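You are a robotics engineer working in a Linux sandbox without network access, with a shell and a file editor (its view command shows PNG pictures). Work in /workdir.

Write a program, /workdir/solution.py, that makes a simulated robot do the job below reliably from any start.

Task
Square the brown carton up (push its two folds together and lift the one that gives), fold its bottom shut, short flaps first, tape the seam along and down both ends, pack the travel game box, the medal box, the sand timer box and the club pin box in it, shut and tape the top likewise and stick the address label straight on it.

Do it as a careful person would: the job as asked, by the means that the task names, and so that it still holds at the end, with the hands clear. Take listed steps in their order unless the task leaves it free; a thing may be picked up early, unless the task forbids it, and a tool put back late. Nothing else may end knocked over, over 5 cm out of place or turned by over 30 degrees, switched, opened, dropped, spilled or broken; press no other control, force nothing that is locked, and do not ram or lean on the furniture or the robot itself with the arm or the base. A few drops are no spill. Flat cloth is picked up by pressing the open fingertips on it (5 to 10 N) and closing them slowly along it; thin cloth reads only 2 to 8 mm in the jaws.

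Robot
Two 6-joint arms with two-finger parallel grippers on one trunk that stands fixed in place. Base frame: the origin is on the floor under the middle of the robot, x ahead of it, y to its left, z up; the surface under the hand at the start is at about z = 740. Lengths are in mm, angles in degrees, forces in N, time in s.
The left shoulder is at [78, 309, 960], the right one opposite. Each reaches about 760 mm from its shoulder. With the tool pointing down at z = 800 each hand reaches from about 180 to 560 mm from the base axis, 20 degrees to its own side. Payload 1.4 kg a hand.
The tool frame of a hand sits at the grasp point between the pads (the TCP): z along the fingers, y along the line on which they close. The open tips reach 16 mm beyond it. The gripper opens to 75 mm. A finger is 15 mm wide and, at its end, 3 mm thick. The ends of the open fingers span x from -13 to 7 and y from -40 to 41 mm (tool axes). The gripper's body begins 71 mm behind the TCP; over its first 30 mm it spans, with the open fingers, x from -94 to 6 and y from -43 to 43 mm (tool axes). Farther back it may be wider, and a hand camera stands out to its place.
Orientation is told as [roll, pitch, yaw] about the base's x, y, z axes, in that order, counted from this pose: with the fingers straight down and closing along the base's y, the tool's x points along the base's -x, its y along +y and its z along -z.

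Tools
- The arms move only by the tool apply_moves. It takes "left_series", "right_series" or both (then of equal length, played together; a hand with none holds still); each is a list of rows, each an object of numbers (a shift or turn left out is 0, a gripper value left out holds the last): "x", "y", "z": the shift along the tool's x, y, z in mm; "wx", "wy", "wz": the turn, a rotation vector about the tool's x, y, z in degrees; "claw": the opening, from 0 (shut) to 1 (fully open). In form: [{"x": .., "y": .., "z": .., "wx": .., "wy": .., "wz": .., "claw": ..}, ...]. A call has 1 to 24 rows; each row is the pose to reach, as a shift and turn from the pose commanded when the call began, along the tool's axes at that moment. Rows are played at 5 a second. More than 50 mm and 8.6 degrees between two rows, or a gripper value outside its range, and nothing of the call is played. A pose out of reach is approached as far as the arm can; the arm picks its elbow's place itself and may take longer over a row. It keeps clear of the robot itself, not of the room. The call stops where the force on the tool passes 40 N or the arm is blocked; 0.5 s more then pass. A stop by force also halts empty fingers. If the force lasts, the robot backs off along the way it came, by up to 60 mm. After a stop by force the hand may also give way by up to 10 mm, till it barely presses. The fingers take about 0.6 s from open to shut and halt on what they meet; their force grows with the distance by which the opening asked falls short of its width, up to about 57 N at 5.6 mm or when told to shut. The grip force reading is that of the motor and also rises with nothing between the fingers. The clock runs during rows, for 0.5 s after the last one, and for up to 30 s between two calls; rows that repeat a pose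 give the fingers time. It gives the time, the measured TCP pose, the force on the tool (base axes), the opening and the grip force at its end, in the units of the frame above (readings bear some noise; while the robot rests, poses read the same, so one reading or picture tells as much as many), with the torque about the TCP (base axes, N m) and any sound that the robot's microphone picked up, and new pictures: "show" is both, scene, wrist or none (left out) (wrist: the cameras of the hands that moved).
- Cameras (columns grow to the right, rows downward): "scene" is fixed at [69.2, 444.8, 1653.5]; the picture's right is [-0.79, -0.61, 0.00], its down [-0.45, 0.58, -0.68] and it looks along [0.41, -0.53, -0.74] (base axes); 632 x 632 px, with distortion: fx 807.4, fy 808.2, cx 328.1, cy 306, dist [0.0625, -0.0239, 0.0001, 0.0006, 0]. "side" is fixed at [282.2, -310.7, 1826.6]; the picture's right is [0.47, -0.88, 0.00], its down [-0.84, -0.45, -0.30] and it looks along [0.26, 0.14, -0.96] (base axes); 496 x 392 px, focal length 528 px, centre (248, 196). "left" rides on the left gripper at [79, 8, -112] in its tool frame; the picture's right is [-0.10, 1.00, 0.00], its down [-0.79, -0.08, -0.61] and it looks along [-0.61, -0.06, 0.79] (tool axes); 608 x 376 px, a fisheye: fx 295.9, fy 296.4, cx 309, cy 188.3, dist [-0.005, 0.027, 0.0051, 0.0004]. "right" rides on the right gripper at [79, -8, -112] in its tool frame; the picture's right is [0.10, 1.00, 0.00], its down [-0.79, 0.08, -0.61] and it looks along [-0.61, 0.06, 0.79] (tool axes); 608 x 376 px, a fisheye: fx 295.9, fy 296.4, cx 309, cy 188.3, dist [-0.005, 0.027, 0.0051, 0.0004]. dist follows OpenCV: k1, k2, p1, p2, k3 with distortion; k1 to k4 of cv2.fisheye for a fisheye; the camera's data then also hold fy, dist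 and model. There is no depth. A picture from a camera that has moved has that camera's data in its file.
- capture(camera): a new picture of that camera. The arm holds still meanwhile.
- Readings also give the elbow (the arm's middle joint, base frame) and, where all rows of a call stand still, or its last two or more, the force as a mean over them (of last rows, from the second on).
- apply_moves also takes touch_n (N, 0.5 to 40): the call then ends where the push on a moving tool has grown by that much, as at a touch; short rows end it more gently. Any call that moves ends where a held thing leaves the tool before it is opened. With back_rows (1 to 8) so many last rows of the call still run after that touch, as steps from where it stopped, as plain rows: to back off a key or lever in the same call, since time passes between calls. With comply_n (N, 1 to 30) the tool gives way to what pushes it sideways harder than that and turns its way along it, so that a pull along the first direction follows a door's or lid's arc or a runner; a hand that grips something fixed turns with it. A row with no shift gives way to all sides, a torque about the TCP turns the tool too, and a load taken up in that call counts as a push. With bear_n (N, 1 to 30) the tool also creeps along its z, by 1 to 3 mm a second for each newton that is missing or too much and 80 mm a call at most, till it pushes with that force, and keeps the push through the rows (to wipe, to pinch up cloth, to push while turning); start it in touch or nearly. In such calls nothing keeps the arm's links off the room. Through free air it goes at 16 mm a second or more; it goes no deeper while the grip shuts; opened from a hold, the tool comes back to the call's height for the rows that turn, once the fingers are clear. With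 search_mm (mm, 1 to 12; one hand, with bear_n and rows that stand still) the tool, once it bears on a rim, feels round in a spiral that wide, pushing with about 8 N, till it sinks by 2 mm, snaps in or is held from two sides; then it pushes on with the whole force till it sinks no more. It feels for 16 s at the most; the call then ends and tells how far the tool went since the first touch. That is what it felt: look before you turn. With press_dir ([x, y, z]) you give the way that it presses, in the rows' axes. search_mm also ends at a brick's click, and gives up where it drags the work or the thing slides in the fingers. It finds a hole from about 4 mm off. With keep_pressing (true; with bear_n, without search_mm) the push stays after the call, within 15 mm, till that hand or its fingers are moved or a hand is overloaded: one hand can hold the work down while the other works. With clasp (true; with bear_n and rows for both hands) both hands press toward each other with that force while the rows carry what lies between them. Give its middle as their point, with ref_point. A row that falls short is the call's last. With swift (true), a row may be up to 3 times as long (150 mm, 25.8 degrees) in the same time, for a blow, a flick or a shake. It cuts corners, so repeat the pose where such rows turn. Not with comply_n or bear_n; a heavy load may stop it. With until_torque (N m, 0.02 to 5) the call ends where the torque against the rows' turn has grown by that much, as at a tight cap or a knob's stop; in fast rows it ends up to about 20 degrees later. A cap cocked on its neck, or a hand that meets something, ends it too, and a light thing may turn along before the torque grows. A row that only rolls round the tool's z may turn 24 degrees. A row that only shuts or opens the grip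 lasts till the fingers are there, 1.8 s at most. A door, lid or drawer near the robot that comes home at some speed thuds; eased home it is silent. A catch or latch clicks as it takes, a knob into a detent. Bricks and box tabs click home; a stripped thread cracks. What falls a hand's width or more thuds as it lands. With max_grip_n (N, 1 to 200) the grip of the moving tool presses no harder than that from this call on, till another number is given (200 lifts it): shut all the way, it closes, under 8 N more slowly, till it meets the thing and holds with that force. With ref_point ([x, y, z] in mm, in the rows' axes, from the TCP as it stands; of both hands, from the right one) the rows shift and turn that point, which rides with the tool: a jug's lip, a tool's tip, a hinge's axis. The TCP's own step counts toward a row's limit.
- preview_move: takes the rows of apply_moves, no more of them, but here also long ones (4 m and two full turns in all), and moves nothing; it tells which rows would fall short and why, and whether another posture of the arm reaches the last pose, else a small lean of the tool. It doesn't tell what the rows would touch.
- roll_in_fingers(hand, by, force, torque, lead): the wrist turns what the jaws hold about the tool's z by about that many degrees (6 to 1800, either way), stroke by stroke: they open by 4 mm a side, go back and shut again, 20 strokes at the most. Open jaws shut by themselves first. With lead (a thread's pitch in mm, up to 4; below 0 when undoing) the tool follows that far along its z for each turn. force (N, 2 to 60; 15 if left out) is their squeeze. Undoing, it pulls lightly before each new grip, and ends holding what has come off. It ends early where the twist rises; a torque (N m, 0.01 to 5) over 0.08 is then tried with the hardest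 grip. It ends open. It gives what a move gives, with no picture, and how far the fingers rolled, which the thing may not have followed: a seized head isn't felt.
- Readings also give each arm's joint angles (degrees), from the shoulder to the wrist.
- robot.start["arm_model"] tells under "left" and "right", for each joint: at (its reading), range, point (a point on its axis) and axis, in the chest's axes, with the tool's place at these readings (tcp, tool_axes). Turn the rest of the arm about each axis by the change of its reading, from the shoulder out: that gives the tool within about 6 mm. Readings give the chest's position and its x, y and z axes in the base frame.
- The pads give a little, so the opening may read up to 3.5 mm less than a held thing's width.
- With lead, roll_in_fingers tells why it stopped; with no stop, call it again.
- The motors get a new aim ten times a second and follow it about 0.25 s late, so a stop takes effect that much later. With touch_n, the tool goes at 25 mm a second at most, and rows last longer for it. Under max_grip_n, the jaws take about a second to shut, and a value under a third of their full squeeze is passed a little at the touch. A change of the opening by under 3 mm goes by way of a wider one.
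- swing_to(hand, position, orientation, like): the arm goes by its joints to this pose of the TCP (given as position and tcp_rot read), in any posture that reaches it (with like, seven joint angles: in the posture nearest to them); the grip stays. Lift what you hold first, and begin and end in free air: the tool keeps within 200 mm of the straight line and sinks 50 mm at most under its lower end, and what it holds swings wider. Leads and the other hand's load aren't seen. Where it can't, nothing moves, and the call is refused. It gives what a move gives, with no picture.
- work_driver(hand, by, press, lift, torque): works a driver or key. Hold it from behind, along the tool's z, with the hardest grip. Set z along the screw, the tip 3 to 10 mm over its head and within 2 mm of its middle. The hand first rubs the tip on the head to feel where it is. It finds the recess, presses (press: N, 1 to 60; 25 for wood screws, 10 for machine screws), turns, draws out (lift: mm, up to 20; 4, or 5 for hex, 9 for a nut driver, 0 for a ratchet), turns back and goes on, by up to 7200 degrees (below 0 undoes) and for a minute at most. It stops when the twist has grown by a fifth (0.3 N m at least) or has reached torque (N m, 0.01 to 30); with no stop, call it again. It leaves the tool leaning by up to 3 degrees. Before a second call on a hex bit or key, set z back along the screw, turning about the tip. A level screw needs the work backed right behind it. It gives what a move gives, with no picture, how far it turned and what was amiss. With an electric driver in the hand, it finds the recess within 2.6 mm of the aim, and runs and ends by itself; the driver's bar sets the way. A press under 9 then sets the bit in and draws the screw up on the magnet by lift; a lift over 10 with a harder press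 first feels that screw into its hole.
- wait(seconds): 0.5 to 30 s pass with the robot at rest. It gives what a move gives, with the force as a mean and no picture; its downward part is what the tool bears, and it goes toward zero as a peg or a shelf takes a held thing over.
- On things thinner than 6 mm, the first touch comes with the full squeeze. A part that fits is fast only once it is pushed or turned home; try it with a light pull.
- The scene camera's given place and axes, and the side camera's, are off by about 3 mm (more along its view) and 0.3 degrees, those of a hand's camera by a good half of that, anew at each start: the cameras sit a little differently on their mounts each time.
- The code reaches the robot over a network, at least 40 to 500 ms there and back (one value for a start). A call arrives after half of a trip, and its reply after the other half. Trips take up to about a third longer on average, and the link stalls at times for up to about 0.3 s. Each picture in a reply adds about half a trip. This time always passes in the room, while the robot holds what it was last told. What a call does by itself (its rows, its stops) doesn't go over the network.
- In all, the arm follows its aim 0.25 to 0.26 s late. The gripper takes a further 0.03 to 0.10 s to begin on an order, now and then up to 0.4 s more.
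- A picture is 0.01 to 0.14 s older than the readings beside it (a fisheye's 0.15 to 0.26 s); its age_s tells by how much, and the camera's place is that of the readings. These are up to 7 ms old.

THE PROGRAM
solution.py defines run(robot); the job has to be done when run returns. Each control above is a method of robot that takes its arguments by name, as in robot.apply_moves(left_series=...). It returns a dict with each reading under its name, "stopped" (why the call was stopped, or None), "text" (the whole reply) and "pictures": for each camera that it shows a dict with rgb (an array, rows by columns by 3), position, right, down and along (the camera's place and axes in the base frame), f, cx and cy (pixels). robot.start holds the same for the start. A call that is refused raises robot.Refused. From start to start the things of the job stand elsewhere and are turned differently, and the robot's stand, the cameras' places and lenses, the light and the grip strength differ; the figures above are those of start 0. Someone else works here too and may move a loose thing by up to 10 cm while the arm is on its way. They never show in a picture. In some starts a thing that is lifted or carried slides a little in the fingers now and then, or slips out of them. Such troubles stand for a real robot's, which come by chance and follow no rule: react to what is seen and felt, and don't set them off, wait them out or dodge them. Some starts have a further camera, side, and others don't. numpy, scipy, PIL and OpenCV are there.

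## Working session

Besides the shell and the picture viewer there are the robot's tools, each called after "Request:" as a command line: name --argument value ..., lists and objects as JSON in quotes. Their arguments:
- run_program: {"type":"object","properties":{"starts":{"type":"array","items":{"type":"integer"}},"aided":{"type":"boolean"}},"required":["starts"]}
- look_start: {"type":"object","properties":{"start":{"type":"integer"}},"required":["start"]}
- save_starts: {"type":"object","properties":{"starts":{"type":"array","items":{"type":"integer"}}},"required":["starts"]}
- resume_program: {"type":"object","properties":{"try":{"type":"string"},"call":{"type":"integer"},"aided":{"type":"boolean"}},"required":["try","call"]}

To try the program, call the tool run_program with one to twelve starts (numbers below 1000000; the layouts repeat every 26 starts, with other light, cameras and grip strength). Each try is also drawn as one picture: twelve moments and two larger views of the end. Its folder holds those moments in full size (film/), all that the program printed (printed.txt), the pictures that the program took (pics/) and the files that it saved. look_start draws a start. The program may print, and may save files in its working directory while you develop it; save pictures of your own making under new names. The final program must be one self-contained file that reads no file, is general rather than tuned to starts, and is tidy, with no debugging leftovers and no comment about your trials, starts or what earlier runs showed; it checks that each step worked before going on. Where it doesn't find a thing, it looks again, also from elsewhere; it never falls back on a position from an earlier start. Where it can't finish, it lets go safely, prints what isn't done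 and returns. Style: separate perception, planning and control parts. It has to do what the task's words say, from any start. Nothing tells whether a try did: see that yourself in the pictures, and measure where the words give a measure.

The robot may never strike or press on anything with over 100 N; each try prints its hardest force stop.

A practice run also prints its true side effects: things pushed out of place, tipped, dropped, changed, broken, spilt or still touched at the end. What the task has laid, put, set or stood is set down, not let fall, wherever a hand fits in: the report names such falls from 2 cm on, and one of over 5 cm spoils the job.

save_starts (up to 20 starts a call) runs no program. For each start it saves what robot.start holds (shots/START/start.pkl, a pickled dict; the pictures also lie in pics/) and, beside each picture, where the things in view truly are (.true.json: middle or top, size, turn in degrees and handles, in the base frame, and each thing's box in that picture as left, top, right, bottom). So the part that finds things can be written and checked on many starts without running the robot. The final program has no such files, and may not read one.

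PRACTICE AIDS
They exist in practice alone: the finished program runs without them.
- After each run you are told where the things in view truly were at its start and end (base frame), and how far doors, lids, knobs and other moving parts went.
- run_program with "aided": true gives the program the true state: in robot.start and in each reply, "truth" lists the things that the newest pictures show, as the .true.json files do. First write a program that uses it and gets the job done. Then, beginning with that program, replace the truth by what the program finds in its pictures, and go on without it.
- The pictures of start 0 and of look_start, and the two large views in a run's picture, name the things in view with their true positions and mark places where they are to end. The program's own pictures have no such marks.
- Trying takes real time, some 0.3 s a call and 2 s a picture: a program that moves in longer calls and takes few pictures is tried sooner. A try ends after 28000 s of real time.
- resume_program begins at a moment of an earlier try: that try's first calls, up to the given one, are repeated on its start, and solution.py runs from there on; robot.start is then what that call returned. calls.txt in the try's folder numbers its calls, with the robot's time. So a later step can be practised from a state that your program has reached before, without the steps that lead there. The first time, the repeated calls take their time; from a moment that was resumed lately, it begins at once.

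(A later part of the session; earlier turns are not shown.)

```bash
cd /workdir && cat p/c_perception.py
```

```text
# =============================================================================
# PERCEPTION: pictures
# =============================================================================
# Colours by u = log(red / green), v = log(blue / green) and the brightest channel.
COLOURS = {
    "green": lambda u, v, bright: (u < -0.22) & (v < 0.1) & (bright > 25),
    "blue": lambda u, v, bright: (v > 0.27) & (u < 0) & (bright > 40),
    "red": lambda u, v, bright: (u > 0.55) & (u > 0.35 - 0.75 * v) & (bright > 35),
    "yellow": lambda u, v, bright: (v < -0.68) & (u < 0.08 - 0.23 * v) & (bright > 50),
    "orange": lambda u, v, bright: (v < -0.66) & (u > 0.08 - 0.23 * v) & (u < 0.35 - 0.75 * v) & (bright > 60),
    "brown": lambda u, v, bright: (v < -0.17) & (v > -1.0) & (u > 0.03) & (u < 0.65) & (bright > 25),
    "white": lambda u, v, bright: (np.abs(u) < 0.16) & (np.abs(v) < 0.2) & (bright > 130),
    "black": lambda u, v, bright: (np.abs(u) < 0.3) & (np.abs(v) < 0.4) & (bright < 85),
}
ITEM_COLOURS = {"travel game box": "green", "medal box": "blue", "sand timer box": "yellow", "club pin box": "red"}
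DIRECTIONS = 8


class Calibration:
    """For each camera: how far its arm's six joints are off their readings, and how far it is off its mount."""

    HAND_SPREAD = vec(1.5, 1.5, 1.5, 3, 3, 4, 1.5, 1.5, 1.5, 0.17, 0.17, 0.17)
    FIXED_SPREAD = vec(*[1e-3] * 6, 3, 3, 5, 0.3, 0.3, 0.3)

    def __init__(self):
        self.errors = {camera: np.zeros(12) for camera in (*HANDS, "scene", "side")}

    def spread(self, camera):
        return self.HAND_SPREAD if camera in HANDS else self.FIXED_SPREAD

    def joints(self, hand):
        return self.errors[hand][:6]


class View:
    """One picture, with its camera and the robot's state when it was taken."""

    def __init__(self, camera, picture, joints, shapes, calibration):
        self.camera, self.joints, self.shapes, self.calibration = camera, joints, shapes, calibration
        self.rgb = np.asarray(picture["rgb"])
        self.size = vec(self.rgb.shape[1], self.rgb.shape[0])
        self.focal, self.centre = vec(picture["f"], picture.get("fy", picture["f"])), vec(picture["cx"], picture["cy"])
        self.dist = np.asarray(picture.get("dist", np.zeros(5)), float)
        self.fisheye = picture.get("model") == "fisheye"
        self.mount = pose(picture["position"], axes(picture["along"], x=picture["right"]))
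        if camera in HANDS:
            self.mount = inv(Posture(camera, joints[camera]).tool) @ self.mount
        self.own_error = np.zeros(6)
        self.log = cv2.GaussianBlur(np.log(self.rgb.astype(np.float32) + 20), (0, 0), 1.0)
        self.masks, self.edge_maps = {}, None
        self.update()

    def camera_pose(self, joint_errors):
        error = self.calibration.errors[self.camera][6:] + self.own_error
        T = self.mount @ pose(error[:3], rotation(error[3:]))
        return Posture(self.camera, self.joints[self.camera] + joint_errors).tool @ T if self.camera in HANDS else T

    def update(self, remask=True):
        """Follow a change of the calibration."""
        self.T = self.camera_pose(self.calibration.errors[self.camera][:6])
        self.eye = self.T[:3, 3]
        if remask:
            self.blind = self.robot_mask()

    def project(self, points, T=None):
        """The pixels of points; far outside the picture for what lies behind the camera."""
        T = self.T if T is None else T
        x, y, z = np.moveaxis((points - T[..., None, :3, 3]) @ T[..., :3, :3], -1, 0)
        k = self.dist
        if self.fisheye:
            r = np.hypot(x, y) + 1e-9
            angle = np.arctan2(r, z)
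            a2 = np.minimum(angle * angle, 2.0)
            scale = angle * (1 + a2 * (k[0] + a2 * (k[1] + a2 * (k[2] + a2 * k[3])))) / r
            u, v = x * scale, y * scale
        else:
            x, y = x / np.maximum(z, 1.0), y / np.maximum(z, 1.0)
            r2 = np.minimum(x * x + y * y, 1.0)
            scale = 1 + r2 * (k[0] + r2 * (k[1] + r2 * k[4]))
            u = x * scale + 2 * k[2] * x * y + k[3] * (r2 + 2 * x * x)
            v = y * scale + 2 * k[3] * x * y + k[2] * (r2 + 2 * y * y)
        return np.stack([u, v], -1) * self.focal + self.centre - 0.5

    def pixels_per_mm(self, points):
        return self.focal[0] / norm(points - self.eye)

    def robot_mask(self):
        """Where the robot hides the room, and the picture's rim."""
        mask = np.zeros(self.rgb.shape[:2], np.uint8)
        for hand in HANDS:
            posture = Posture(hand, self.joints[hand] + self.calibration.joints(hand))
            opening, held = self.shapes[hand]
            for finger in finger_points(opening):
                pixels = self.project(apply(posture.tool, finger[:, :3]))
                if np.all(np.abs(pixels - self.centre) < 1.2 * self.size):
                    cv2.fillConvexPoly(mask, cv2.convexHull(pixels.astype(np.int32)), 1)
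            balls = np.vstack([placed(posture.tool, np.vstack([palm_balls(hand, opening), held])), posture.balls()])
            balls = balls[(balls[:, :3] - self.eye) @ self.T[:3, 2] > balls[:, 3]]
            radii = (balls[:, 3] + (2 if hand == self.camera else 10)) * self.pixels_per_mm(balls[:, :3])
            for pixel, radius in zip(self.project(balls[:, :3]), radii):
                cv2.circle(mask, (int(pixel[0]), int(pixel[1])), int(1.1 * radius), 1, -1)
        if self.fisheye:
            mask[cv2.erode(np.uint8(self.rgb.max(2) < 12), np.ones((7, 7), np.uint8)) > 0] = 1
        mask[[0, -1]] = mask[:, [0, -1]] = 1
        return cv2.dilate(mask, np.ones((11, 11), np.uint8)) > 0

    def lookup(self, pixels):
        """Rows and columns of pixels, and which of them show the room."""
        index = np.clip(pixels + 0.5, 0, self.size - 1).astype(np.int32)
        rows, columns = index[..., 1], index[..., 0]
        return rows, columns, ~self.blind[rows, columns]

    def coloured(self, colour):
        if colour not in self.masks:
            smooth = cv2.GaussianBlur(self.rgb, (0, 0), 1.0).astype(np.float32)
            red, green, blue = np.moveaxis(np.log(smooth + 5), -1, 0)
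            self.masks[colour] = COLOURS[colour](red - green, blue - green, smooth.max(2))
        return self.masks[colour]

    def edge_distances(self):
        """For each direction, how far each pixel is from an edge that runs that way."""
        if self.edge_maps is None:
            dx, dy = (cv2.Sobel(self.log, cv2.CV_32F, a, b) * 125 for a, b in ((1, 0), (0, 1)))
            edges = cv2.Canny(dx.astype(np.int16), dy.astype(np.int16), 18, 32, L2gradient=True) > 0
            across = np.degrees(np.arctan2(2 * (dx * dy).sum(2), (dx * dx - dy * dy).sum(2))) / 2
            self.edge_maps = np.stack([
                np.uint8(np.minimum(250, cv2.distanceTransform(
                    np.uint8(~edges | (np.abs(wrap(across - 180 * k / DIRECTIONS, 180)) > 22)), cv2.DIST_L2, 3) * 4))
                for k in range(DIRECTIONS)])
        return self.edge_maps

    def normals(self, points, directions):
        """In the picture, the unit normals of edges through these points."""
        run = unit(self.project(points + directions) - self.project(points))
        return np.stack([run[:, 1], -run[:, 0]], -1)

    def edge_score(self, pixels, normals, slack):
        """How well edges expected at these pixels (a set or a stack of sets) are borne out, within slack pixels."""
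        rows, columns, seen = self.lookup(pixels)
        kind = np.round(np.arctan2(normals[:, 1], normals[:, 0]) / math.pi * DIRECTIONS).astype(int) % DIRECTIONS
        miss = self.edge_distances()[kind, rows, columns] / (4 * slack)
        return (seen * (np.maximum(0, 1 - miss * miss) - 0.25)).sum(-1)

    def colour_score(self, pixels, colour):
        rows, columns, seen = self.lookup(pixels)
        return (seen * (self.coloured(colour)[rows, columns] - 0.5)).sum(-1)

    def nearest_edges(self, pixels, normals, radius):
        """How far along its normal the best edge lies from each pixel; NaN where there is none."""
        steps = np.arange(-radius - 1.5, radius + 1.6, 0.5)
        line = pixels[:, None] + normals[:, None] * steps[:, None]
        sideways = normals[:, None, ::-1] * [1, -1]
        profile = sum(cv2.remap(self.log, np.float32(line + aside * sideways), None, cv2.INTER_LINEAR,
                                borderMode=cv2.BORDER_REPLICATE) for aside in (-1.5, 0, 1.5)) / 3
        strength = norm(profile[:, 4:] - profile[:, :-4])
        before, here, after = strength[:, :-2], strength[:, 1:-1], strength[:, 2:]
        steps = steps[3:-3]
        peaks = (here >= before) & (here > after) & (here > 0.055) & self.lookup(line[:, 3:-3])[2]
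        merit = peaks * np.minimum(here, 0.2) * np.exp(-(steps / radius) ** 2)
        best = np.arange(len(pixels)), merit.argmax(1)
        fraction = (before - after)[best] / np.minimum((before - 2 * here + after)[best], -1e-6)
        return np.where(merit[best] > 0, steps[best[1]] + 0.25 * fraction, np.nan)


# =============================================================================
# PERCEPTION: matching shapes to pictures
# =============================================================================
def box_outline(box, eye, step):
    """Points and directions, in a box's frame, along the edges that show from the eye."""
    eye, half = apply(inv(box.T), eye), box.half
    points, directions = [np.zeros((0, 3))], [np.zeros((0, 3))]
    if box.round:
        radial = level(np.arange(0, 360, math.degrees(step / half[0])))
        for end in (-1, 1):
            shown = radial[(radial @ eye > half[0]) | (end * eye[2] > half[2])]
            if end * eye[2] > 0 or half[2] > 4:
                points.append(shown * half[0] + end * half[2] * Z)
                directions.append(np.cross(Z, shown))
        return np.vstack(points), np.vstack(directions)
    for k, sign_i, sign_j in itertools.product(range(3), (-1, 1), (-1, 1)):
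        i, j, count = (k + 1) % 3, (k + 2) % 3, int(2 * half[k] / step)
        faces = int(sign_i * eye[i] > half[i]) + int(sign_j * eye[j] > half[j])
        if count > 1 and (faces == 1 or (faces == 2 and min(half[i], half[j]) > 4)):
            line = np.tile(half, (count, 1))
            line[:, k] *= (2 * np.arange(count) + 1) / count - 1
            line[:, [i, j]] *= sign_i, sign_j
            points.append(line)
            directions.append(np.tile(np.eye(3)[k], (count, 1)))
    return np.vstack(points), np.vstack(directions)


def hidden(boxes, eye, points):
    """Which points some box hides from the eye."""
    frames = np.array([box.T for box in boxes])
    halves = np.array([box.half * ([0.8, 0.8, 1] if box.round else 1) - 0.15 for box in boxes])[:, None]
    start = (eye - frames[:, None, :3, 3]) @ frames[:, :3, :3]
    way = (points - eye) @ frames[:, :3, :3] + 1e-9
    a, b = (-halves - start) / way, (halves - start) / way
    enter, leave = np.minimum(a, b).max(2), np.maximum(a, b).min(2)
    return np.any((enter < leave) & (enter < 0.999) & (leave > 0), 0)


Outline = namedtuple("Outline", "points directions parts")


def outline(thing, view, screens=(), pitch=7.0):
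    """The visible edges of a thing, sampled about every pitch pixels. Screens are boxes that may hide them."""
    boxes = thing.boxes()
    edges = [box_outline(box, view.eye, np.clip(pitch / view.pixels_per_mm(box.T[:3, 3]), 3, 2 * pitch)) for box in boxes]
    points = np.vstack([apply(box.T, p) for box, (p, _) in zip(boxes, edges)])
    directions = np.vstack([d @ box.T[:3, :3].T for box, (_, d) in zip(boxes, edges)])
    parts = np.concatenate([np.full(len(p), i) for i, (p, _) in enumerate(edges)])
    shown = ~hidden([*boxes, *screens], view.eye, points)
    for i, box in enumerate(boxes):
        if not box.round:
            shown &= (parts == i) | np.any(np.abs(apply(inv(box.T), points)) > box.half + 0.3, 1)
    return Outline(points[shown], directions[shown], parts[shown])


def paint(thing):
    """Points on a thing, by the colour that they should have."""
    def patch(half, z=0.0, count=5):
        x, y = grid(*[np.linspace(-h, h, count) for h in half])
        return np.column_stack([x, y, z + 0 * x])

    if isinstance(thing, Item):
        spots = {ITEM_COLOURS[thing.name]: patch(thing.size[:2] / 2 - 4, thing.size[2] / 2 - 2)}
    elif isinstance(thing, Gun):
        ring = Gun.ROLL + 24 * Z + 46 * level(np.arange(0, 360, 20))
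        spots = {"orange": ring, "red": np.vstack([Gun.HANDLE + patch((55, 4), 12), Gun.ROLL + patch((18, 18), 25, 3)])}
    elif isinstance(thing, Label):
        beside = [[x, y, -1] for x in range(0, 90, 15) for y in (-46, 46)] + [[70, y, -1] for y in range(-30, 31, 12)]
        spots = {"white": patch(Label.HALF[:2] - 4), "black": np.array(beside, float)}
    else:
        spots = {"brown": np.vstack([apply(box.T, patch(0.7 * box.half[:2], count=2)) for box in thing.parts()])}
    return {colour: apply(thing.T, points) for colour, points in spots.items()}


def scores(thing, views, shifts, slack, screens=()):
    """How well the views bear the thing out at each of these shifts, within slack mm."""
    total = np.zeros(len(shifts))
    spots = paint(thing)
    for view in views:
        points, directions, _ = outline(thing, view, screens, pitch=10.0)
        total += view.edge_score(view.project(points + shifts[:, None]), view.normals(points, directions),
                                 1.5 + slack * view.pixels_per_mm(points))
        total += sum(view.colour_score(view.project(p + shifts[:, None]), colour) for colour, p in spots.items())
    return total


def sweep(thing, views, reach, step, turns, screens=()):
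    """The thing where it matches best, shifted by up to reach and turned by one of the turns; and its score."""
    x, y = grid(*[np.arange(-reach, reach + 0.1, step)] * 2)
    shifts = np.column_stack([x, y, 0 * x])[np.hypot(x, y) <= reach + step / 2]
    options = [thing.nudged({"rz": turn}) for turn in turns]
    table = np.array([scores(option, views, shifts, step, screens) for option in options])
    i, j = np.unravel_index(table.argmax(), table.shape)
    return options[i].changed(T=shifted(options[i].T, shifts[j])), table[i, j]


def best_of(options, views, slack, screens=()):
    return max(options, key=lambda option: scores(option, views, np.zeros((1, 3)), slack, screens)[0])


def edge_equations(thing, keys, view, radius, screens):
    """Misses of a thing's edges in a view, and their slopes for the thing's keys and the camera's twelve errors."""
    points, directions, parts = outline(thing, view, screens)
    seen = view.lookup(view.project(points))[2]
    points, directions, parts = points[seen], directions[seen], parts[seen]
    if not len(points):
        return np.zeros(0), np.zeros((0, len(keys))), np.zeros((0, 12))
    pixels, normals = view.project(points), view.normals(points, directions)
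    pull = np.column_stack([((view.project(points + 0.1 * e) - pixels) * normals).sum(1) * 10 for e in np.eye(3)])
    back = np.array([inv(box.T) for box in thing.boxes()])
    by_thing = np.zeros((len(points), len(keys)))
    for column, key in enumerate(keys):
        motion = (np.array([box.T for box in thing.nudged({key: 0.1}).boxes()]) @ back)[parts]
        moved = np.einsum("nij,nj->ni", motion[:, :3, :3], points) + motion[:, :3, 3]
        by_thing[:, column] = ((moved - points) * pull).sum(1) * 10
    by_camera = np.zeros((len(points), 12))
    by_camera[:, 6:9] = -pull @ view.T[:3, :3]
    by_camera[:, 9:] = -np.radians(np.cross(points - view.eye, pull) @ view.T[:3, :3])
    if view.camera in HANDS:
        anchors, lines = Posture(view.camera, view.joints[view.camera] + view.calibration.joints(view.camera)).joint_lines()
        by_camera[:, :6] = -np.radians((np.cross(points[:, None] - anchors, pull[:, None]) * lines).sum(2))
    return view.nearest_edges(pixels, normals, radius), by_thing, by_camera


def refine(things, spreads, views, radii, screens=(), calibrate=False):
    """Least squares on the edges of things in all views.

    spreads tells for each thing what may change, and by about how much. With calibrate, the cameras' errors are
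    fitted along with them.
    """
    things = list(things)
    cameras = sorted({view.camera for view in views})
    calibration = views[0].calibration
    priors = [vec(*spread.values()) for spread in spreads]
    priors += [calibration.spread(camera) if calibrate else np.full(12, 1e-4) for camera in cameras]
    priors += [np.repeat((1.0, 0.2) if view.camera in HANDS else (0.7, 0.06), 3) for view in views]
    values = [0 * prior for prior in priors[:len(things)]]
    values += [calibration.errors[camera] * calibrate for camera in cameras] + [view.own_error for view in views]
    ends = np.cumsum([0] + [len(prior) for prior in priors])
    block = [slice(a, b) for a, b in zip(ends, ends[1:])]
    firmness, state = np.concatenate(priors) ** -2, np.concatenate(values)
    for radius in radii:
        misses, slopes = [], []
        for (i, thing), (k, view) in itertools.product(enumerate(things), enumerate(views)):
            others = [box for other in things if other is not thing for box in other.boxes()]
            miss, by_thing, by_camera = edge_equations(thing, list(spreads[i]), view, radius, [*screens, *others])
            slope = np.zeros((len(miss), len(state)), np.float32)
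            slope[:, block[i]], slope[:, block[k - len(views)]] = by_thing, by_camera[:, 6:]
            slope[:, block[len(things) + cameras.index(view.camera)]] = by_camera
            misses.append(miss[np.isfinite(miss)])
            slopes.append(slope[np.isfinite(miss)])
        miss, slope, step = np.concatenate(misses), np.vstack(slopes).astype(float), 0 * state
        for scale in np.maximum(1.0, radius / vec(1, 2, 3, 4)):
            weighted = slope.T * (0.15 / (1 + ((miss - slope @ step) / scale) ** 2) ** 2)
            step = np.linalg.solve(weighted @ slope + np.diag(firmness), weighted @ miss - firmness * state)
        state = state + step
        things = [thing.nudged(dict(zip(spread, step[block[i]]))) for i, (thing, spread) in enumerate(zip(things, spreads))]
        if calibrate:
            calibration.errors.update({camera: state[block[len(things) + i]] for i, camera in enumerate(cameras)})
        for k, view in enumerate(views):
            view.own_error = state[block[k - len(views)]]
            view.update(remask=False)
    return things


def support(thing, views, screens=(), parts=None):
    """The share of a thing's visible outline (or of some of its parts') that lies on edges, and how much is visible."""
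    found = visible = 0
    for view in views:
        points, directions, owners = outline(thing, view, screens)
        seen = view.lookup(view.project(points))[2] & (True if parts is None else np.isin(owners, parts))
        if seen.any():
            miss = view.nearest_edges(view.project(points[seen]), view.normals(points[seen], directions[seen]), 4)
            found += np.sum(np.abs(miss) < 1.2 + 0.8 * view.pixels_per_mm(points[seen]))
            visible += seen.sum()
    return found / max(visible, 1), visible


def align(hand, things, views):
    """A first guess at an arm's joint errors: those that put the things' outlines on the edges in its views."""
    views = [view for view in views if view.camera == hand]
    outlines = [[np.vstack(field) for field in zip(*(outline(thing, view, pitch=12.0)[:2] for thing in things))]
                for view in views]
    random = np.random.default_rng(0)
    mean, covariance = np.zeros(6), np.diag(Calibration.HAND_SPREAD[:6] ** 2)
    for slack, count in ((16, 2000), (12, 600), (9, 400), (7, 300), (5, 300), (4, 300)):
        errors = random.multivariate_normal(mean, covariance, count)
        total = sum(view.edge_score(view.project(points, view.camera_pose(errors)), view.normals(points, directions), slack)
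                    for view, (points, directions) in zip(views, outlines))
        elite = errors[np.argsort(-total)[:25]]
        mean, covariance = elite.mean(0), 1.3 * np.cov(elite.T)
    views[0].calibration.errors[hand][:6] = mean


# =============================================================================
# PERCEPTION: finding things
# =============================================================================
CELL = 5.0
MAP_X, MAP_Y = np.arange(150, 900, CELL), np.arange(-850, 500, CELL)
LEVEL_SPREAD = {"x": 15.0, "y": 15.0, "rz": 8.0}
FINE = (7, 5, 4, 3, 3)


def map_points(height):
    x, y = np.meshgrid(MAP_X, MAP_Y, indexing="ij")
    return np.stack([x, y, np.full(x.shape, height)], -1)


def colour_map(views, colour, height):
    """Over the table at this height: the share of the views that show the colour; NaN where none sees."""
    hits = looks = 0
    for view in views:
        rows, columns, seen = view.lookup(view.project(map_points(height)))
        hits, looks = hits + (seen & view.coloured(colour)[rows, columns]), looks + seen
    return np.where(looks > 0, hits / np.maximum(looks, 1), np.nan)


def peaks(chart, size, count):
    """The middles of the strongest blobs of about this size in a map."""
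    smooth = cv2.GaussianBlur(np.float32(np.nan_to_num(chart)), (0, 0), size / 3 / CELL)
    top = (smooth == cv2.dilate(smooth, np.ones((9, 9), np.uint8))) & (smooth > max(0.08, 0.4 * smooth.max()))
    return [(MAP_X[i], MAP_Y[j]) for i, j in np.argwhere(top)[np.argsort(-smooth[top])[:count]]]


def off_boxes(boxes, height, margin):
    """The cells of the map that are clear of some boxes."""
    balls = np.concatenate([map_points(height), np.zeros((len(MAP_X), len(MAP_Y), 1))], -1)
    return room_to_boxes(balls[:, :, None], boxes) > margin


def confirmed(guesses, views, reach, turns, spread=LEVEL_SPREAD, screens=()):
    """The best match near the guesses, refined; None if the views do not bear it out."""
    matches = [sweep(guess, views, reach, 4, turns, screens) for guess in guesses]
    if not matches:
        return None
    thing, = refine([max(matches, key=lambda match: match[1])[0]], [spread], views, FINE, screens)
    share, visible = support(thing, views, screens)
    tint = sum(view.colour_score(view.project(points), colour) for view in views for colour, points in paint(thing).items())
    return thing if share > 0.45 and visible > 15 and tint > 0 else None


def find_flat_carton(views):
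    """The flat carton, anywhere on the table, with its longer top wall on the right."""
    middle = Carton(460, -240, -60)
    carton, _ = sweep(middle, views, 260, 13, range(-75, 76, 6))
    return confirmed([carton], views, 16, range(-6, 7, 2))


def find_gun(views, screens=()):
    top = TABLE + 2 * Gun.HEIGHT - 5
    hub, roll = (np.nan_to_num(colour_map(views, colour, top)) for colour in ("red", "orange"))
    chart = cv2.GaussianBlur(hub, (0, 0), 4) * cv2.GaussianBlur(roll, (0, 0), 8) * 8
    guesses = []
    for x, y in peaks(chart, 30, 2):
        turned = [Gun(on_table(x, y, TABLE + Gun.HEIGHT, yaw) @ pose(-Gun.ROLL)) for yaw in range(0, 360, 4)]
        guesses.append(best_of(turned, views, 6, screens))
    return confirmed(guesses, views, 12, (-4, -2, 0, 2, 4), screens=screens)


def find_label(views, screens=()):
    height = TABLE + Label.HEIGHT
    white, black = (np.nan_to_num(colour_map(views, colour, height)) for colour in ("white", "black"))
    wood = np.nan_to_num(colour_map(views, "brown", height))
    chart = 40 * np.prod([cv2.GaussianBlur(m, (0, 0), size) for m, size in ((white, 4), (black, 10), (wood, 22))], 0)
    guesses = [sweep(Label(on_table(x, y, height, 0)), views, 40, 8, range(-60, 61, 8), screens)[0]
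               for x, y in peaks(chart, 30, 3)]
    return confirmed(guesses, views, 8, (-4, -2, 0, 2, 4), {**LEVEL_SPREAD, "z": 2.0}, screens)


def find_item(name, views, ignored=(), screens=(), fallen=False):
    """A box lying anywhere on the table but in the ignored boxes; a fallen one may lie on any face."""
    a, b, c = Item.SIZES[name]
    guesses = []
    for size in [(a, b, c), (a, c, b), (b, c, a)] if fallen else [(a, b, c)]:
        chart = colour_map(views, ITEM_COLOURS[name], TABLE + size[2] - 5) * off_boxes(ignored, TABLE + 25, 20)
        for x, y in peaks(chart, size[1], 2):
            item = Item(name, on_table(x, y, TABLE + size[2] / 2, 0), size)
            guesses.append(sweep(item, views, 24, 6, range(0, 180, 10), screens)[0])
    return confirmed(guesses, views, 4, (-4, 0, 4), screens=screens)


def calibrate(views):
    """Fit the arms' and cameras' errors to views of the flat carton from many sides; give the carton."""
    fixed = [view for view in views if view.camera not in HANDS]
    carton = find_flat_carton(fixed) or find_flat_carton(views)
    if carton is None:
        return None
    for hand in HANDS:
        align(hand, [carton], views)
    for radii in ((12, 9, 7), (7, 5, 4, 3)):
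        for view in views:
            view.update()
        carton, = refine([carton], [LEVEL_SPREAD], views, radii, calibrate=True)
    agreed = all(support(carton, [view for view in views if view.camera == hand])[0] > 0.6 for hand in HANDS)
    return carton if agreed else None
```

```bash
cd /workdir && cat pu.py sub.py l.sh v.py c.py
```

```text
import sys,os,json,glob,pickle,time
for _f in sorted(glob.glob('/workdir/p/[a-y]_*.py')): exec(compile(open(_f).read(),_f,'exec'))
np.set_printoptions(precision=1,suppress=True,linewidth=180)
def show(ims,cols=2,scale=1):
    ims=[cv2.resize(i,None,fx=scale,fy=scale,interpolation=cv2.INTER_AREA if scale<1 else cv2.INTER_CUBIC) for i in ims]
    rows=[ims[i:i+cols] for i in range(0,len(ims),cols)]
    rows=[np.hstack([np.pad(i,((0,max(j.shape[0] for j in r)-i.shape[0]),(0,0),(0,0))) for i in r]) for r in rows]
    W=max(r.shape[1] for r in rows)
    cv2.imwrite('/workdir/view/a.jpg',np.vstack([np.pad(r,((0,0),(0,W-r.shape[1]),(0,0))) for r in rows]),[cv2.IMWRITE_JPEG_QUALITY,90])
def overlay(v,things,zoom=1,mask=True,tag=''):
    im=cv2.resize(v.rgb[:,:,::-1].copy(),None,fx=zoom,fy=zoom,interpolation=cv2.INTER_CUBIC)
    if mask:
        cs,_=cv2.findContours(np.uint8(v.blind),cv2.RETR_LIST,cv2.CHAIN_APPROX_SIMPLE); cv2.drawContours(im,[(c*zoom).astype(np.int32) for c in cs],-1,(255,255,0),1)
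    for t in things:
        if t is None: continue
        for u in (v.project(outline(t,v).points)+.5)*zoom-.5:
            if np.abs(u).max()<3000: cv2.circle(im,(int(u[0]*8),int(u[1]*8)),7,(255,0,255),-1,cv2.LINE_AA,3)
    cv2.putText(im,str(tag),(4,16),0,.55,(0,0,255),2)
    return im
def start_views(s,cams=('scene','side','left','right')):
    S=pickle.load(open(f'/workdir/shots/{s}/start.pkl','rb')); cal=Calibration()
    J={h:np.delete(S[h+'_joint angles'],2) for h in HANDS}
    return [View(c,S['pictures'][c],J,{h:(75,np.zeros((0,4))) for h in HANDS},cal) for c in cams]
def start_truth(s):
    T={}
    for c in ('scene','side','left','right'): T.update({t['name']:t for t in json.load(open(f'/workdir/shots/{s%26}/pics/000_{c}.true.json'))['things']})
    return T
def true_place(T,n):
    if n not in T: return None
    t=T[n]; c=vec(*t['centre']); yaw=t['yaw']
    if n=='brown carton': c=c+75*level(yaw)
    if n=='address label': yaw+=90
    return c,yaw
def err(thing,T,n):
    if thing is None: return 'NONE'.ljust(12)
    p=true_place(T,n)
    if p is None: return '?'.ljust(12)
    d=thing.centre-p[0]; return f"{d[0]:3.0f},{d[1]:3.0f},{wrap(thing.yaw-p[1],180 if 'box' in n else 360):3.0f} "
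def run_views(d,cal=None,fresh=False):
    d=glob.glob(f'/workdir/runs/{d}*')[0]; out=[]; f=open(d+'/views.pkl','rb'); metas=[]
    while True:
        try: metas.append(pickle.load(f))
        except EOFError: break
    files=sorted(p for p in glob.glob(d+'/pics/*.png') if not os.path.basename(p).startswith('000'))
    files.sort(key=lambda p:int(os.path.basename(p).split('_')[0]))
    for m,p in zip(metas,files[-len(metas):] if len(files)>=len(metas) else files):
        assert p.endswith(m['camera']+'.png'),(p,m['camera']); m['file']=p
    return metas
def load_view(m,cal=None):
    if cal is None: cal=Calibration(); cal.errors=dict(m['errors'])
    d=json.load(open(m['file'][:-4]+'.json')); d['rgb']=cv2.imread(m['file'])[:,:,::-1].copy()
    return View(m['camera'],d,m['joints'],m['shapes'],cal)
def sub(f,a,b):
    f='/workdir/p/'+[n for n in __import__('os').listdir('/workdir/p') if n.startswith(f+'_')][0]
    s=open(f).read(); assert s.count(a)==1,(f,s.count(a),a); open(f,'w').write(s.replace(a,b))
#!/bin/bash
d=$(ls -d /workdir/runs/* | tail -1); cat $d/log.txt
#!/usr/bin/env python3
"""v.py RUN pattern [cols] [scale] [start:stop]: montage of pictures of a run"""
import sys,glob,cv2,numpy as np,os
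run=sorted(glob.glob('/workdir/runs/*'))[-1] if sys.argv[1]=='l' else glob.glob(f'/workdir/runs/{int(sys.argv[1]):03d}_*')[0]
fs=[]
for p in sys.argv[2].split(','): fs+=sorted(glob.glob(f'{run}/{p}'))
cols=int(sys.argv[3]) if len(sys.argv)>3 else 3
sc=float(sys.argv[4]) if len(sys.argv)>4 else 1
if len(sys.argv)>5: fs=eval('fs[%s]'%sys.argv[5])
ims=[]
for f in fs:
    im=cv2.imread(f);im=cv2.resize(im,None,fx=sc,fy=sc,interpolation=cv2.INTER_AREA if sc<1 else cv2.INTER_CUBIC)
    cv2.putText(im,os.path.basename(f)[:-4],(4,14),0,.5,(0,0,255),1);ims.append(im)
rows=[ims[i:i+cols] for i in range(0,len(ims),cols)]
rows=[np.hstack([np.pad(i,((0,max(j.shape[0] for j in r)-i.shape[0]),(0,0),(0,0))) for i in r]) for r in rows]
W=max(r.shape[1] for r in rows)
out=np.vstack([np.pad(r,((0,0),(0,W-r.shape[1]),(0,0))) for r in rows])
cv2.imwrite('/workdir/view/a.jpg',out,[cv2.IMWRITE_JPEG_QUALITY,92]);print(run,len(fs),out.shape)
#!/usr/bin/env python3
"""c.py RUN pattern cols scale x0 y0 x1 y1 [slice]: cropped montage"""
import sys,glob,cv2,os
from util import show
run=sorted(glob.glob('/workdir/runs/*'))[-1] if sys.argv[1]=='l' else glob.glob(f'/workdir/runs/{int(sys.argv[1]):03d}_*')[0]
fs=[]
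for p in sys.argv[2].split(','): fs+=sorted(glob.glob(f'{run}/{p}'))
if len(sys.argv)>9: fs=eval('fs[%s]'%sys.argv[9])
sc=float(sys.argv[4]);x0,y0,x1,y1=map(int,sys.argv[5:9]);ims=[]
for f in fs:
    im=cv2.resize(cv2.imread(f)[y0:y1,x0:x1],None,fx=sc,fy=sc,interpolation=cv2.INTER_CUBIC);cv2.putText(im,os.path.basename(f)[:-4],(4,14),0,.5,(0,0,255),1);ims.append(im)
show(ims,int(sys.argv[3]))
```

```bash
cd /workdir && cat src/x1.py; for e in 5 11 12 13 15; do echo "#### e$e"; cat exp/e$e.py; done
```

```text
def Kpose(x,y,yaw,phi,lift=0):
    """carton centre frame; phi 0 lying (bottom toward robot), 90 bottom up, 180 lying, 270 upright"""
    return pose([x,y,lift],turn(Z,yaw)@turn(X,-phi))
def Kboxes(K,flaps=None,skew=90):
    return [(K@pose([0,0,-75])@T,h) for T,h in carton_panels(skew,flaps).values()]
def two_tip(K,beta,a,at=(0,0),side=-1,f=0,off=0):
    u=K[:3,:3]@vec(0,cos(beta),sin(beta)); n=-side*K[:3,0]
    z=cos(a)*n+sin(a)*np.cross(n,u)
    R=axes(z,y=u)
    pt=vec(-1.5+5.5*np.clip((R[:,0]@n)*6,-1,1),0,16.5)
    return tip(apply(K,[side*(113.5+off),*at]),z,y=u,point=pt,force=n*f)
def clear(hand,T,opening,boxes,skip=True):
    s=solve_arm(hand,T)
    if s is None: return -99
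    H=hand_balls(hand,opening)
    if skip: H=H[H[:,2]<-10]
    B=np.vstack([placed(T,H),arm_balls(hand,s[1])])
    return min([(B[:,2]-B[:,3]).min()-740]+[box_distance(B,*b).min()*2 for b in boxes])
def all_rots(max_tilt=70):
    out=[]
    for t in range(0,max_tilt+1,10):
        for az in range(0,360,20 if t>10 else 45 if t else 360):
            z=level(az)*sin(t)-Z*cos(t)
            for r in range(0,360,15): out.append(axes(z,x=level(r)))
    return out
def best_rot(hand,path,opening=0,top=1,ok=lambda R:True):
    res=[];best=-99
    for R in all_rots():
        if not ok(R): continue
        s=99
        for p,boxes in path:
            T=pose(p-R@TIP,R); s=min(s,joint_margin(hand,T))
            if s<best-5 or s<5: s=-99;break
            s=min(s,clear(hand,T,opening,boxes))
        if s>-99: res.append((s,R)); best=max(best,s)
    res.sort(key=lambda r:-r[0])
    return res[:top]
def flap_pt(K,wall,end,ang,r,along=0,off=0):
    T,h=dict(zip(carton_panels().keys(),Kboxes(K,{(wall,end):ang})))[wall,end]
    return apply(T,[along,end*(r-FLAP/2),-BOARD/2-off]),T[:3,2]
def cam_fold(K,wall,end,a,R,c,t,V,H,along=0,off=0):
    e,n=flap_pt(K,wall,end,a,FLAP,along)
    P=e-R@c
    d=max(0,(R@(t-c))@n)
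    n0=flap_pt(K,wall,end,0,FLAP)[1]
    return Aim(pose(P-n*d+off*(Z-n0),R),-Z*V+n0*H*max(0,1-a/28),t if d>0 else c)
_prof=np.array([(17,-7,4,3),(0,-20,5,8),(-25,-42,6,15),(-45,-70,7.5,21)],float)
_z=np.arange(17,-45,-2.);_x0,_x1,_t=(np.interp(-_z,-_prof[:,0],_prof[:,i]) for i in (1,2,3))
RIDGES=np.vstack([np.column_stack([x,s*_t,_z]) for x in (_x0,_x1) for s in (1,-1)])
def push_flap(K,wall,end,a,R,r=55,torque=300,off=0,along=0,drag=0.35):
    p,n=flap_pt(K,wall,end,a,r,along); u=unit(flap_pt(K,wall,end,a,r+1,along)[0]-p)
    Q=(RIDGES-[-1.5,0,17])@R.T
    depth=np.where(Q@u+r<=FLAP,Q@n,-99); k=depth.argmax()
    N=torque/(Q[k]@u+r)
    return Aim(pose(p-n*(depth[k]+off)-R@[-1.5,0,17],R),N*(n-drag*u),RIDGES[k])
def back_wall(K,wall,end,R,f,off=0,h=-12):
    p,n=flap_pt(K,wall,end,0,h)
    Q=(RIDGES-[-1.5,0,17])@R.T
    depth=np.where(Q[:,2]<15,Q@n,-99); k=depth.argmax()
    return Aim(pose(p-n*(depth[k]+off)-R@[-1.5,0,17],R),n*f,RIDGES[k])
#### e5
def run(robot):
    g = Rig(robot)
    cx, ya, yb = 385, -75, -295
    Z_ = lambda s,t: vec(0.1,-s*sin(t),-cos(t))
    L = lambda y,z,f=(0,0,0): tip([cx,y,z], Z_(1,33), x=[-1,0,0], point=vec(0,0,16), force=f)
    R = lambda y,z,t,f=(0,0,0): tip([cx,y,z], Z_(-1,t), x=[-1,0,0], point=vec(0,5,9), force=f)
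    K=["right wall","left wall"]
    g.go(left=[L(-62,900),L(-62,770)], right=[R(-380,860,5),R(-456,800,5),R(-456,770,5)], claw={"left":0,"right":0})
    g.go(left=L(-64,741), right=R(-456,751,5), hold=2,step=10); g.tell()
    g.go(left=L(-72,741,(0,-2,-3)), right=R(-445,751,5,(0,3,0)), step=4); g.tell("in")
    def at(th,f,down=0):
        C=vec(0,yb-150*cos(th),743.5+150*sin(th)); d=unit(vec(0,ya,743.5)-C); a=math.degrees(math.asin(-d[2]))
        P=C-d*3.5*(th>10)+Z*2.5*(th<=10)
        return L(-72,741,-d*f*[1,1,0]-Z*3), R(P[1],P[2],min(5,12-a),d*f-Z*down)
    for ths,fs in (([2],[12]),([5],[12]),([5],[18]),([8],[22]),([12,20],[20,16]),([30,40,50],[12,9,7]),([60,70,80,90],[6,5,5,5])):
        w=[at(t,f,1.0*(t>25)) for t,f in zip(ths,fs)]
        g.go(left=[a for a,b in w],right=[b for a,b in w],step=8); g.tell(f"{ths[-1]} {fs[-1]}"); g.look("side",K)
    g.go(left=L(-20,800))
    w=[at(t,4,3) for t in (100,110)]
    g.go(right=[b for a,b in w],step=8); g.tell(); g.look("side",K)
    g.go(right=R(-300,920,-10),step=8); g.look("side",K)
    g.wait(10); g.look("side",K)
#### e11
def run(robot):
    g = Rig(robot, state=(14,17))
    cx, ya, yb = 385, -175, -395
    Z_ = lambda s,t: vec(0.1,-s*sin(t),-cos(t))
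    K=["right wall","left wall"]
    R = lambda y,z,t,f=(0,0,0): tip([cx,y,z], Z_(-1,t), x=[-1,0,0], point=vec(0,5,9), force=f)
    a,b=g.aim["left"],g.aim["right"]
    g.go(left=tip([cx,-70,757], vec(0.2,-0.6,-0.75), x=[-1,0,0],force=(0,-2,0)),right=Aim(b.T,(0,2.5,-3),b.point),step=6); g.tell(); g.look("side",K)
    g.go(left=tip([cx,-168,757], vec(0.3,-0.65,-0.7), x=[-1,0,0],force=(0,-4,0)),right=Aim(shifted(b.T,[0,-100,0]),(0,2.5,-3),b.point),step=10); g.tell(); g.look("side",K)
    def at(th,f):
        return R(yb-150*cos(th)-1,743.5+150*sin(th)+3,-25,f)
    g.go(right=at(100,(0,1,-5)),step=8); g.tell(); g.look("side",K)
    g.go(left=[shifted(g.aim["left"].T,[0,70,50]),tip_pose([330,200,950],-Z,x=-X)])
    for top in (140,150):
        g.go(right=[at(t,(0,0.5,-3)) for t in range(105,top+1,5)],step=10,hold=1); g.tell("top",["right"]); g.look("side",K)
        g.go(right=[at(t,(0,0,-2)) for t in range(top,104,-5)],step=10); g.tell("back",["right"]); g.look("side",K)
        g.go(right=[at(t,(0,0,-1)) for t in range(100,84,-5)],step=6); g.look("side",K)
        g.go(right=shifted(g.aim["right"].T,[0,-10,20]),step=5); g.look("side",K)
        g.go(right=[at(80,(0,0,-1)),at(90,(0,1,-4)),at(100,(0,1,-4))] if top==140 else shifted(g.aim["right"].T,[0,-40,40]),step=6); g.look("side",K)
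#### e12
def run(robot):
    g = Rig(robot, state=(21,44))
    KEY=["wall","flap"]
    def L(K,f=0,off=0): return two_tip(K,45,-28,f=f,off=off)
    def R(K,f=0,off=0):
        n=-K[:3,0]
        return tip(apply(K,[113.5+off,0,0]),n*0.62+vec(0.55,0,-0.55),x=[-1,0,0],point=vec(0,0,17),force=n*f)
    K0=Kpose(386,-246,-89,0,818.5)
    up=lambda a,d:Aim(shifted(a.T,d*Z),a.force,a.point)
    g.joints(left=up(L(K0,0,60),100).T,right=up(R(K0,0,60),110).T,claw={"left":0.8,"right":0})
    g.go(left=L(K0,0,25),right=R(K0,0,25),hold=1); g.tell("pre")
    g.go(left=L(K0,0,2),right=R(K0,0,2),step=8); 
    g.go(left=L(K0,5),right=R(K0,5),step=5,hold=2); g.tell("clasp"); g.look("side",KEY)
    Ks=[Kpose(386,-246,-89,0,850),Kpose(386,-150,-90,0,900)]
    g.go(left=[L(K,5) for K in Ks],right=[R(K,5) for K in Ks],step=15,hold=1); g.tell("lift"); g.look("side",KEY)
    Ks=[Kpose(386,-150,-90,p,900) for p in range(6,91,6)]
    g.go(left=[L(K,5) for K in Ks],right=[R(K,5) for K in Ks],step=15,hold=1); g.tell("turn"); g.look("side",KEY); g.look("scene",KEY)
    K=Kpose(386,-150,-90,90,863)
    g.go(left=L(K,5),right=R(K,5),step=8,hold=1); g.tell("down"); g.look("side",KEY)
    g.go(left=[L(K,0),L(K,0,30)],right=[R(K,0),R(K,0,30)],step=8); g.look("side",KEY); g.look("scene",KEY)
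    print([t for t in g.seen["truth"] if "carton" in t["name"]])
#### e13
def run(robot):
    g = Rig(robot, state=(22,59))
    KEY=["bottom flap"]
    K=Kpose(387.5,-149,-90,90,866)
    def F(h,a,r=55,off=0,f=0,tilt=30):
        p,n=flap_pt(K,h,-1,a,r,off=off)
        return tip(p,vec(0.05,-SIDE[h]*sin(tilt),-cos(tilt)),x=[0,SIDE[h],0],point=vec(-7+11*np.clip((a-30)/60,0,1),0,17),force=n*f)
    g.go(**{h:shifted(g.aim[h].T,[0,SIDE[h]*60,60]) for h in HANDS})
    g.joints(**{h:F(h,0,off=70).T for h in HANDS},claw={"left":0,"right":0})
    g.go(**{h:F(h,0,off=10,tilt=50) for h in HANDS},hold=1); g.tell("pre"); g.look("side",KEY)
    a0=0
    for top in (45,90,120,150):
        T=lambda a:max(30,50-a/2)
        g.go(**{h:[F(h,a,tilt=T(a)) for a in range(a0,top+1,5)] for h in HANDS},step=10,hold=1); g.tell(f"top {top}"); g.look("side",KEY)
        a0=max(0,top-70)
        g.go(**{h:[F(h,a,tilt=T(a)) for a in range(top,a0-1,-10)]+[F(h,a0,off=10,tilt=T(a0))] for h in HANDS},step=10,hold=1); g.tell(f"back"); g.look("side",KEY)
    g.wait(10); g.look("side",KEY); g.look("scene",KEY)
#### e15
def run(robot):
    g = Rig(robot, state=(23,82))
    KEY=["bottom flap"]
    K=Kpose(388,-151,-90,90,866)
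    O={"left":([0.06,-0.3,-0.94],[-0.97,0.21,-0.14]),"right":([0.1,0.0,-0.98],[-1,0,0])}
    def F(h,a,r=58,off=0,f=3):
        p,n=flap_pt(K,h,-1,a,r,off=off)
        return tip(p-33*X,O[h][0],x=O[h][1],point=vec(-1,0,17),force=n*f)
    g.go(**{h:shifted(g.aim[h].T,[0,SIDE[h]*40,30]) for h in HANDS})
    g.joints(**{h:shifted(F(h,60,off=20).T,SIDE[h]*20*Y) for h in HANDS})
    g.go(**{h:F(h,70,f=0) for h in HANDS})
    for top,t in (({"left":120,"right":120},30),({"left":140,"right":160},0.5),({"left":140,"right":160},30)):
        g.go(**{h:[F(h,a) for a in range(70,top[h]+1,5)] for h in HANDS},step=10,hold=1); g.tell(f"top {top}"); g.look("side",KEY)
        g.wait(t); g.look("side",KEY)
        g.go(**{h:[F(h,a,f=0) for a in range(top[h],59,-10)] for h in HANDS},step=10,hold=1); g.look("side",KEY)
    g.wait(30); g.look("side",KEY)
```

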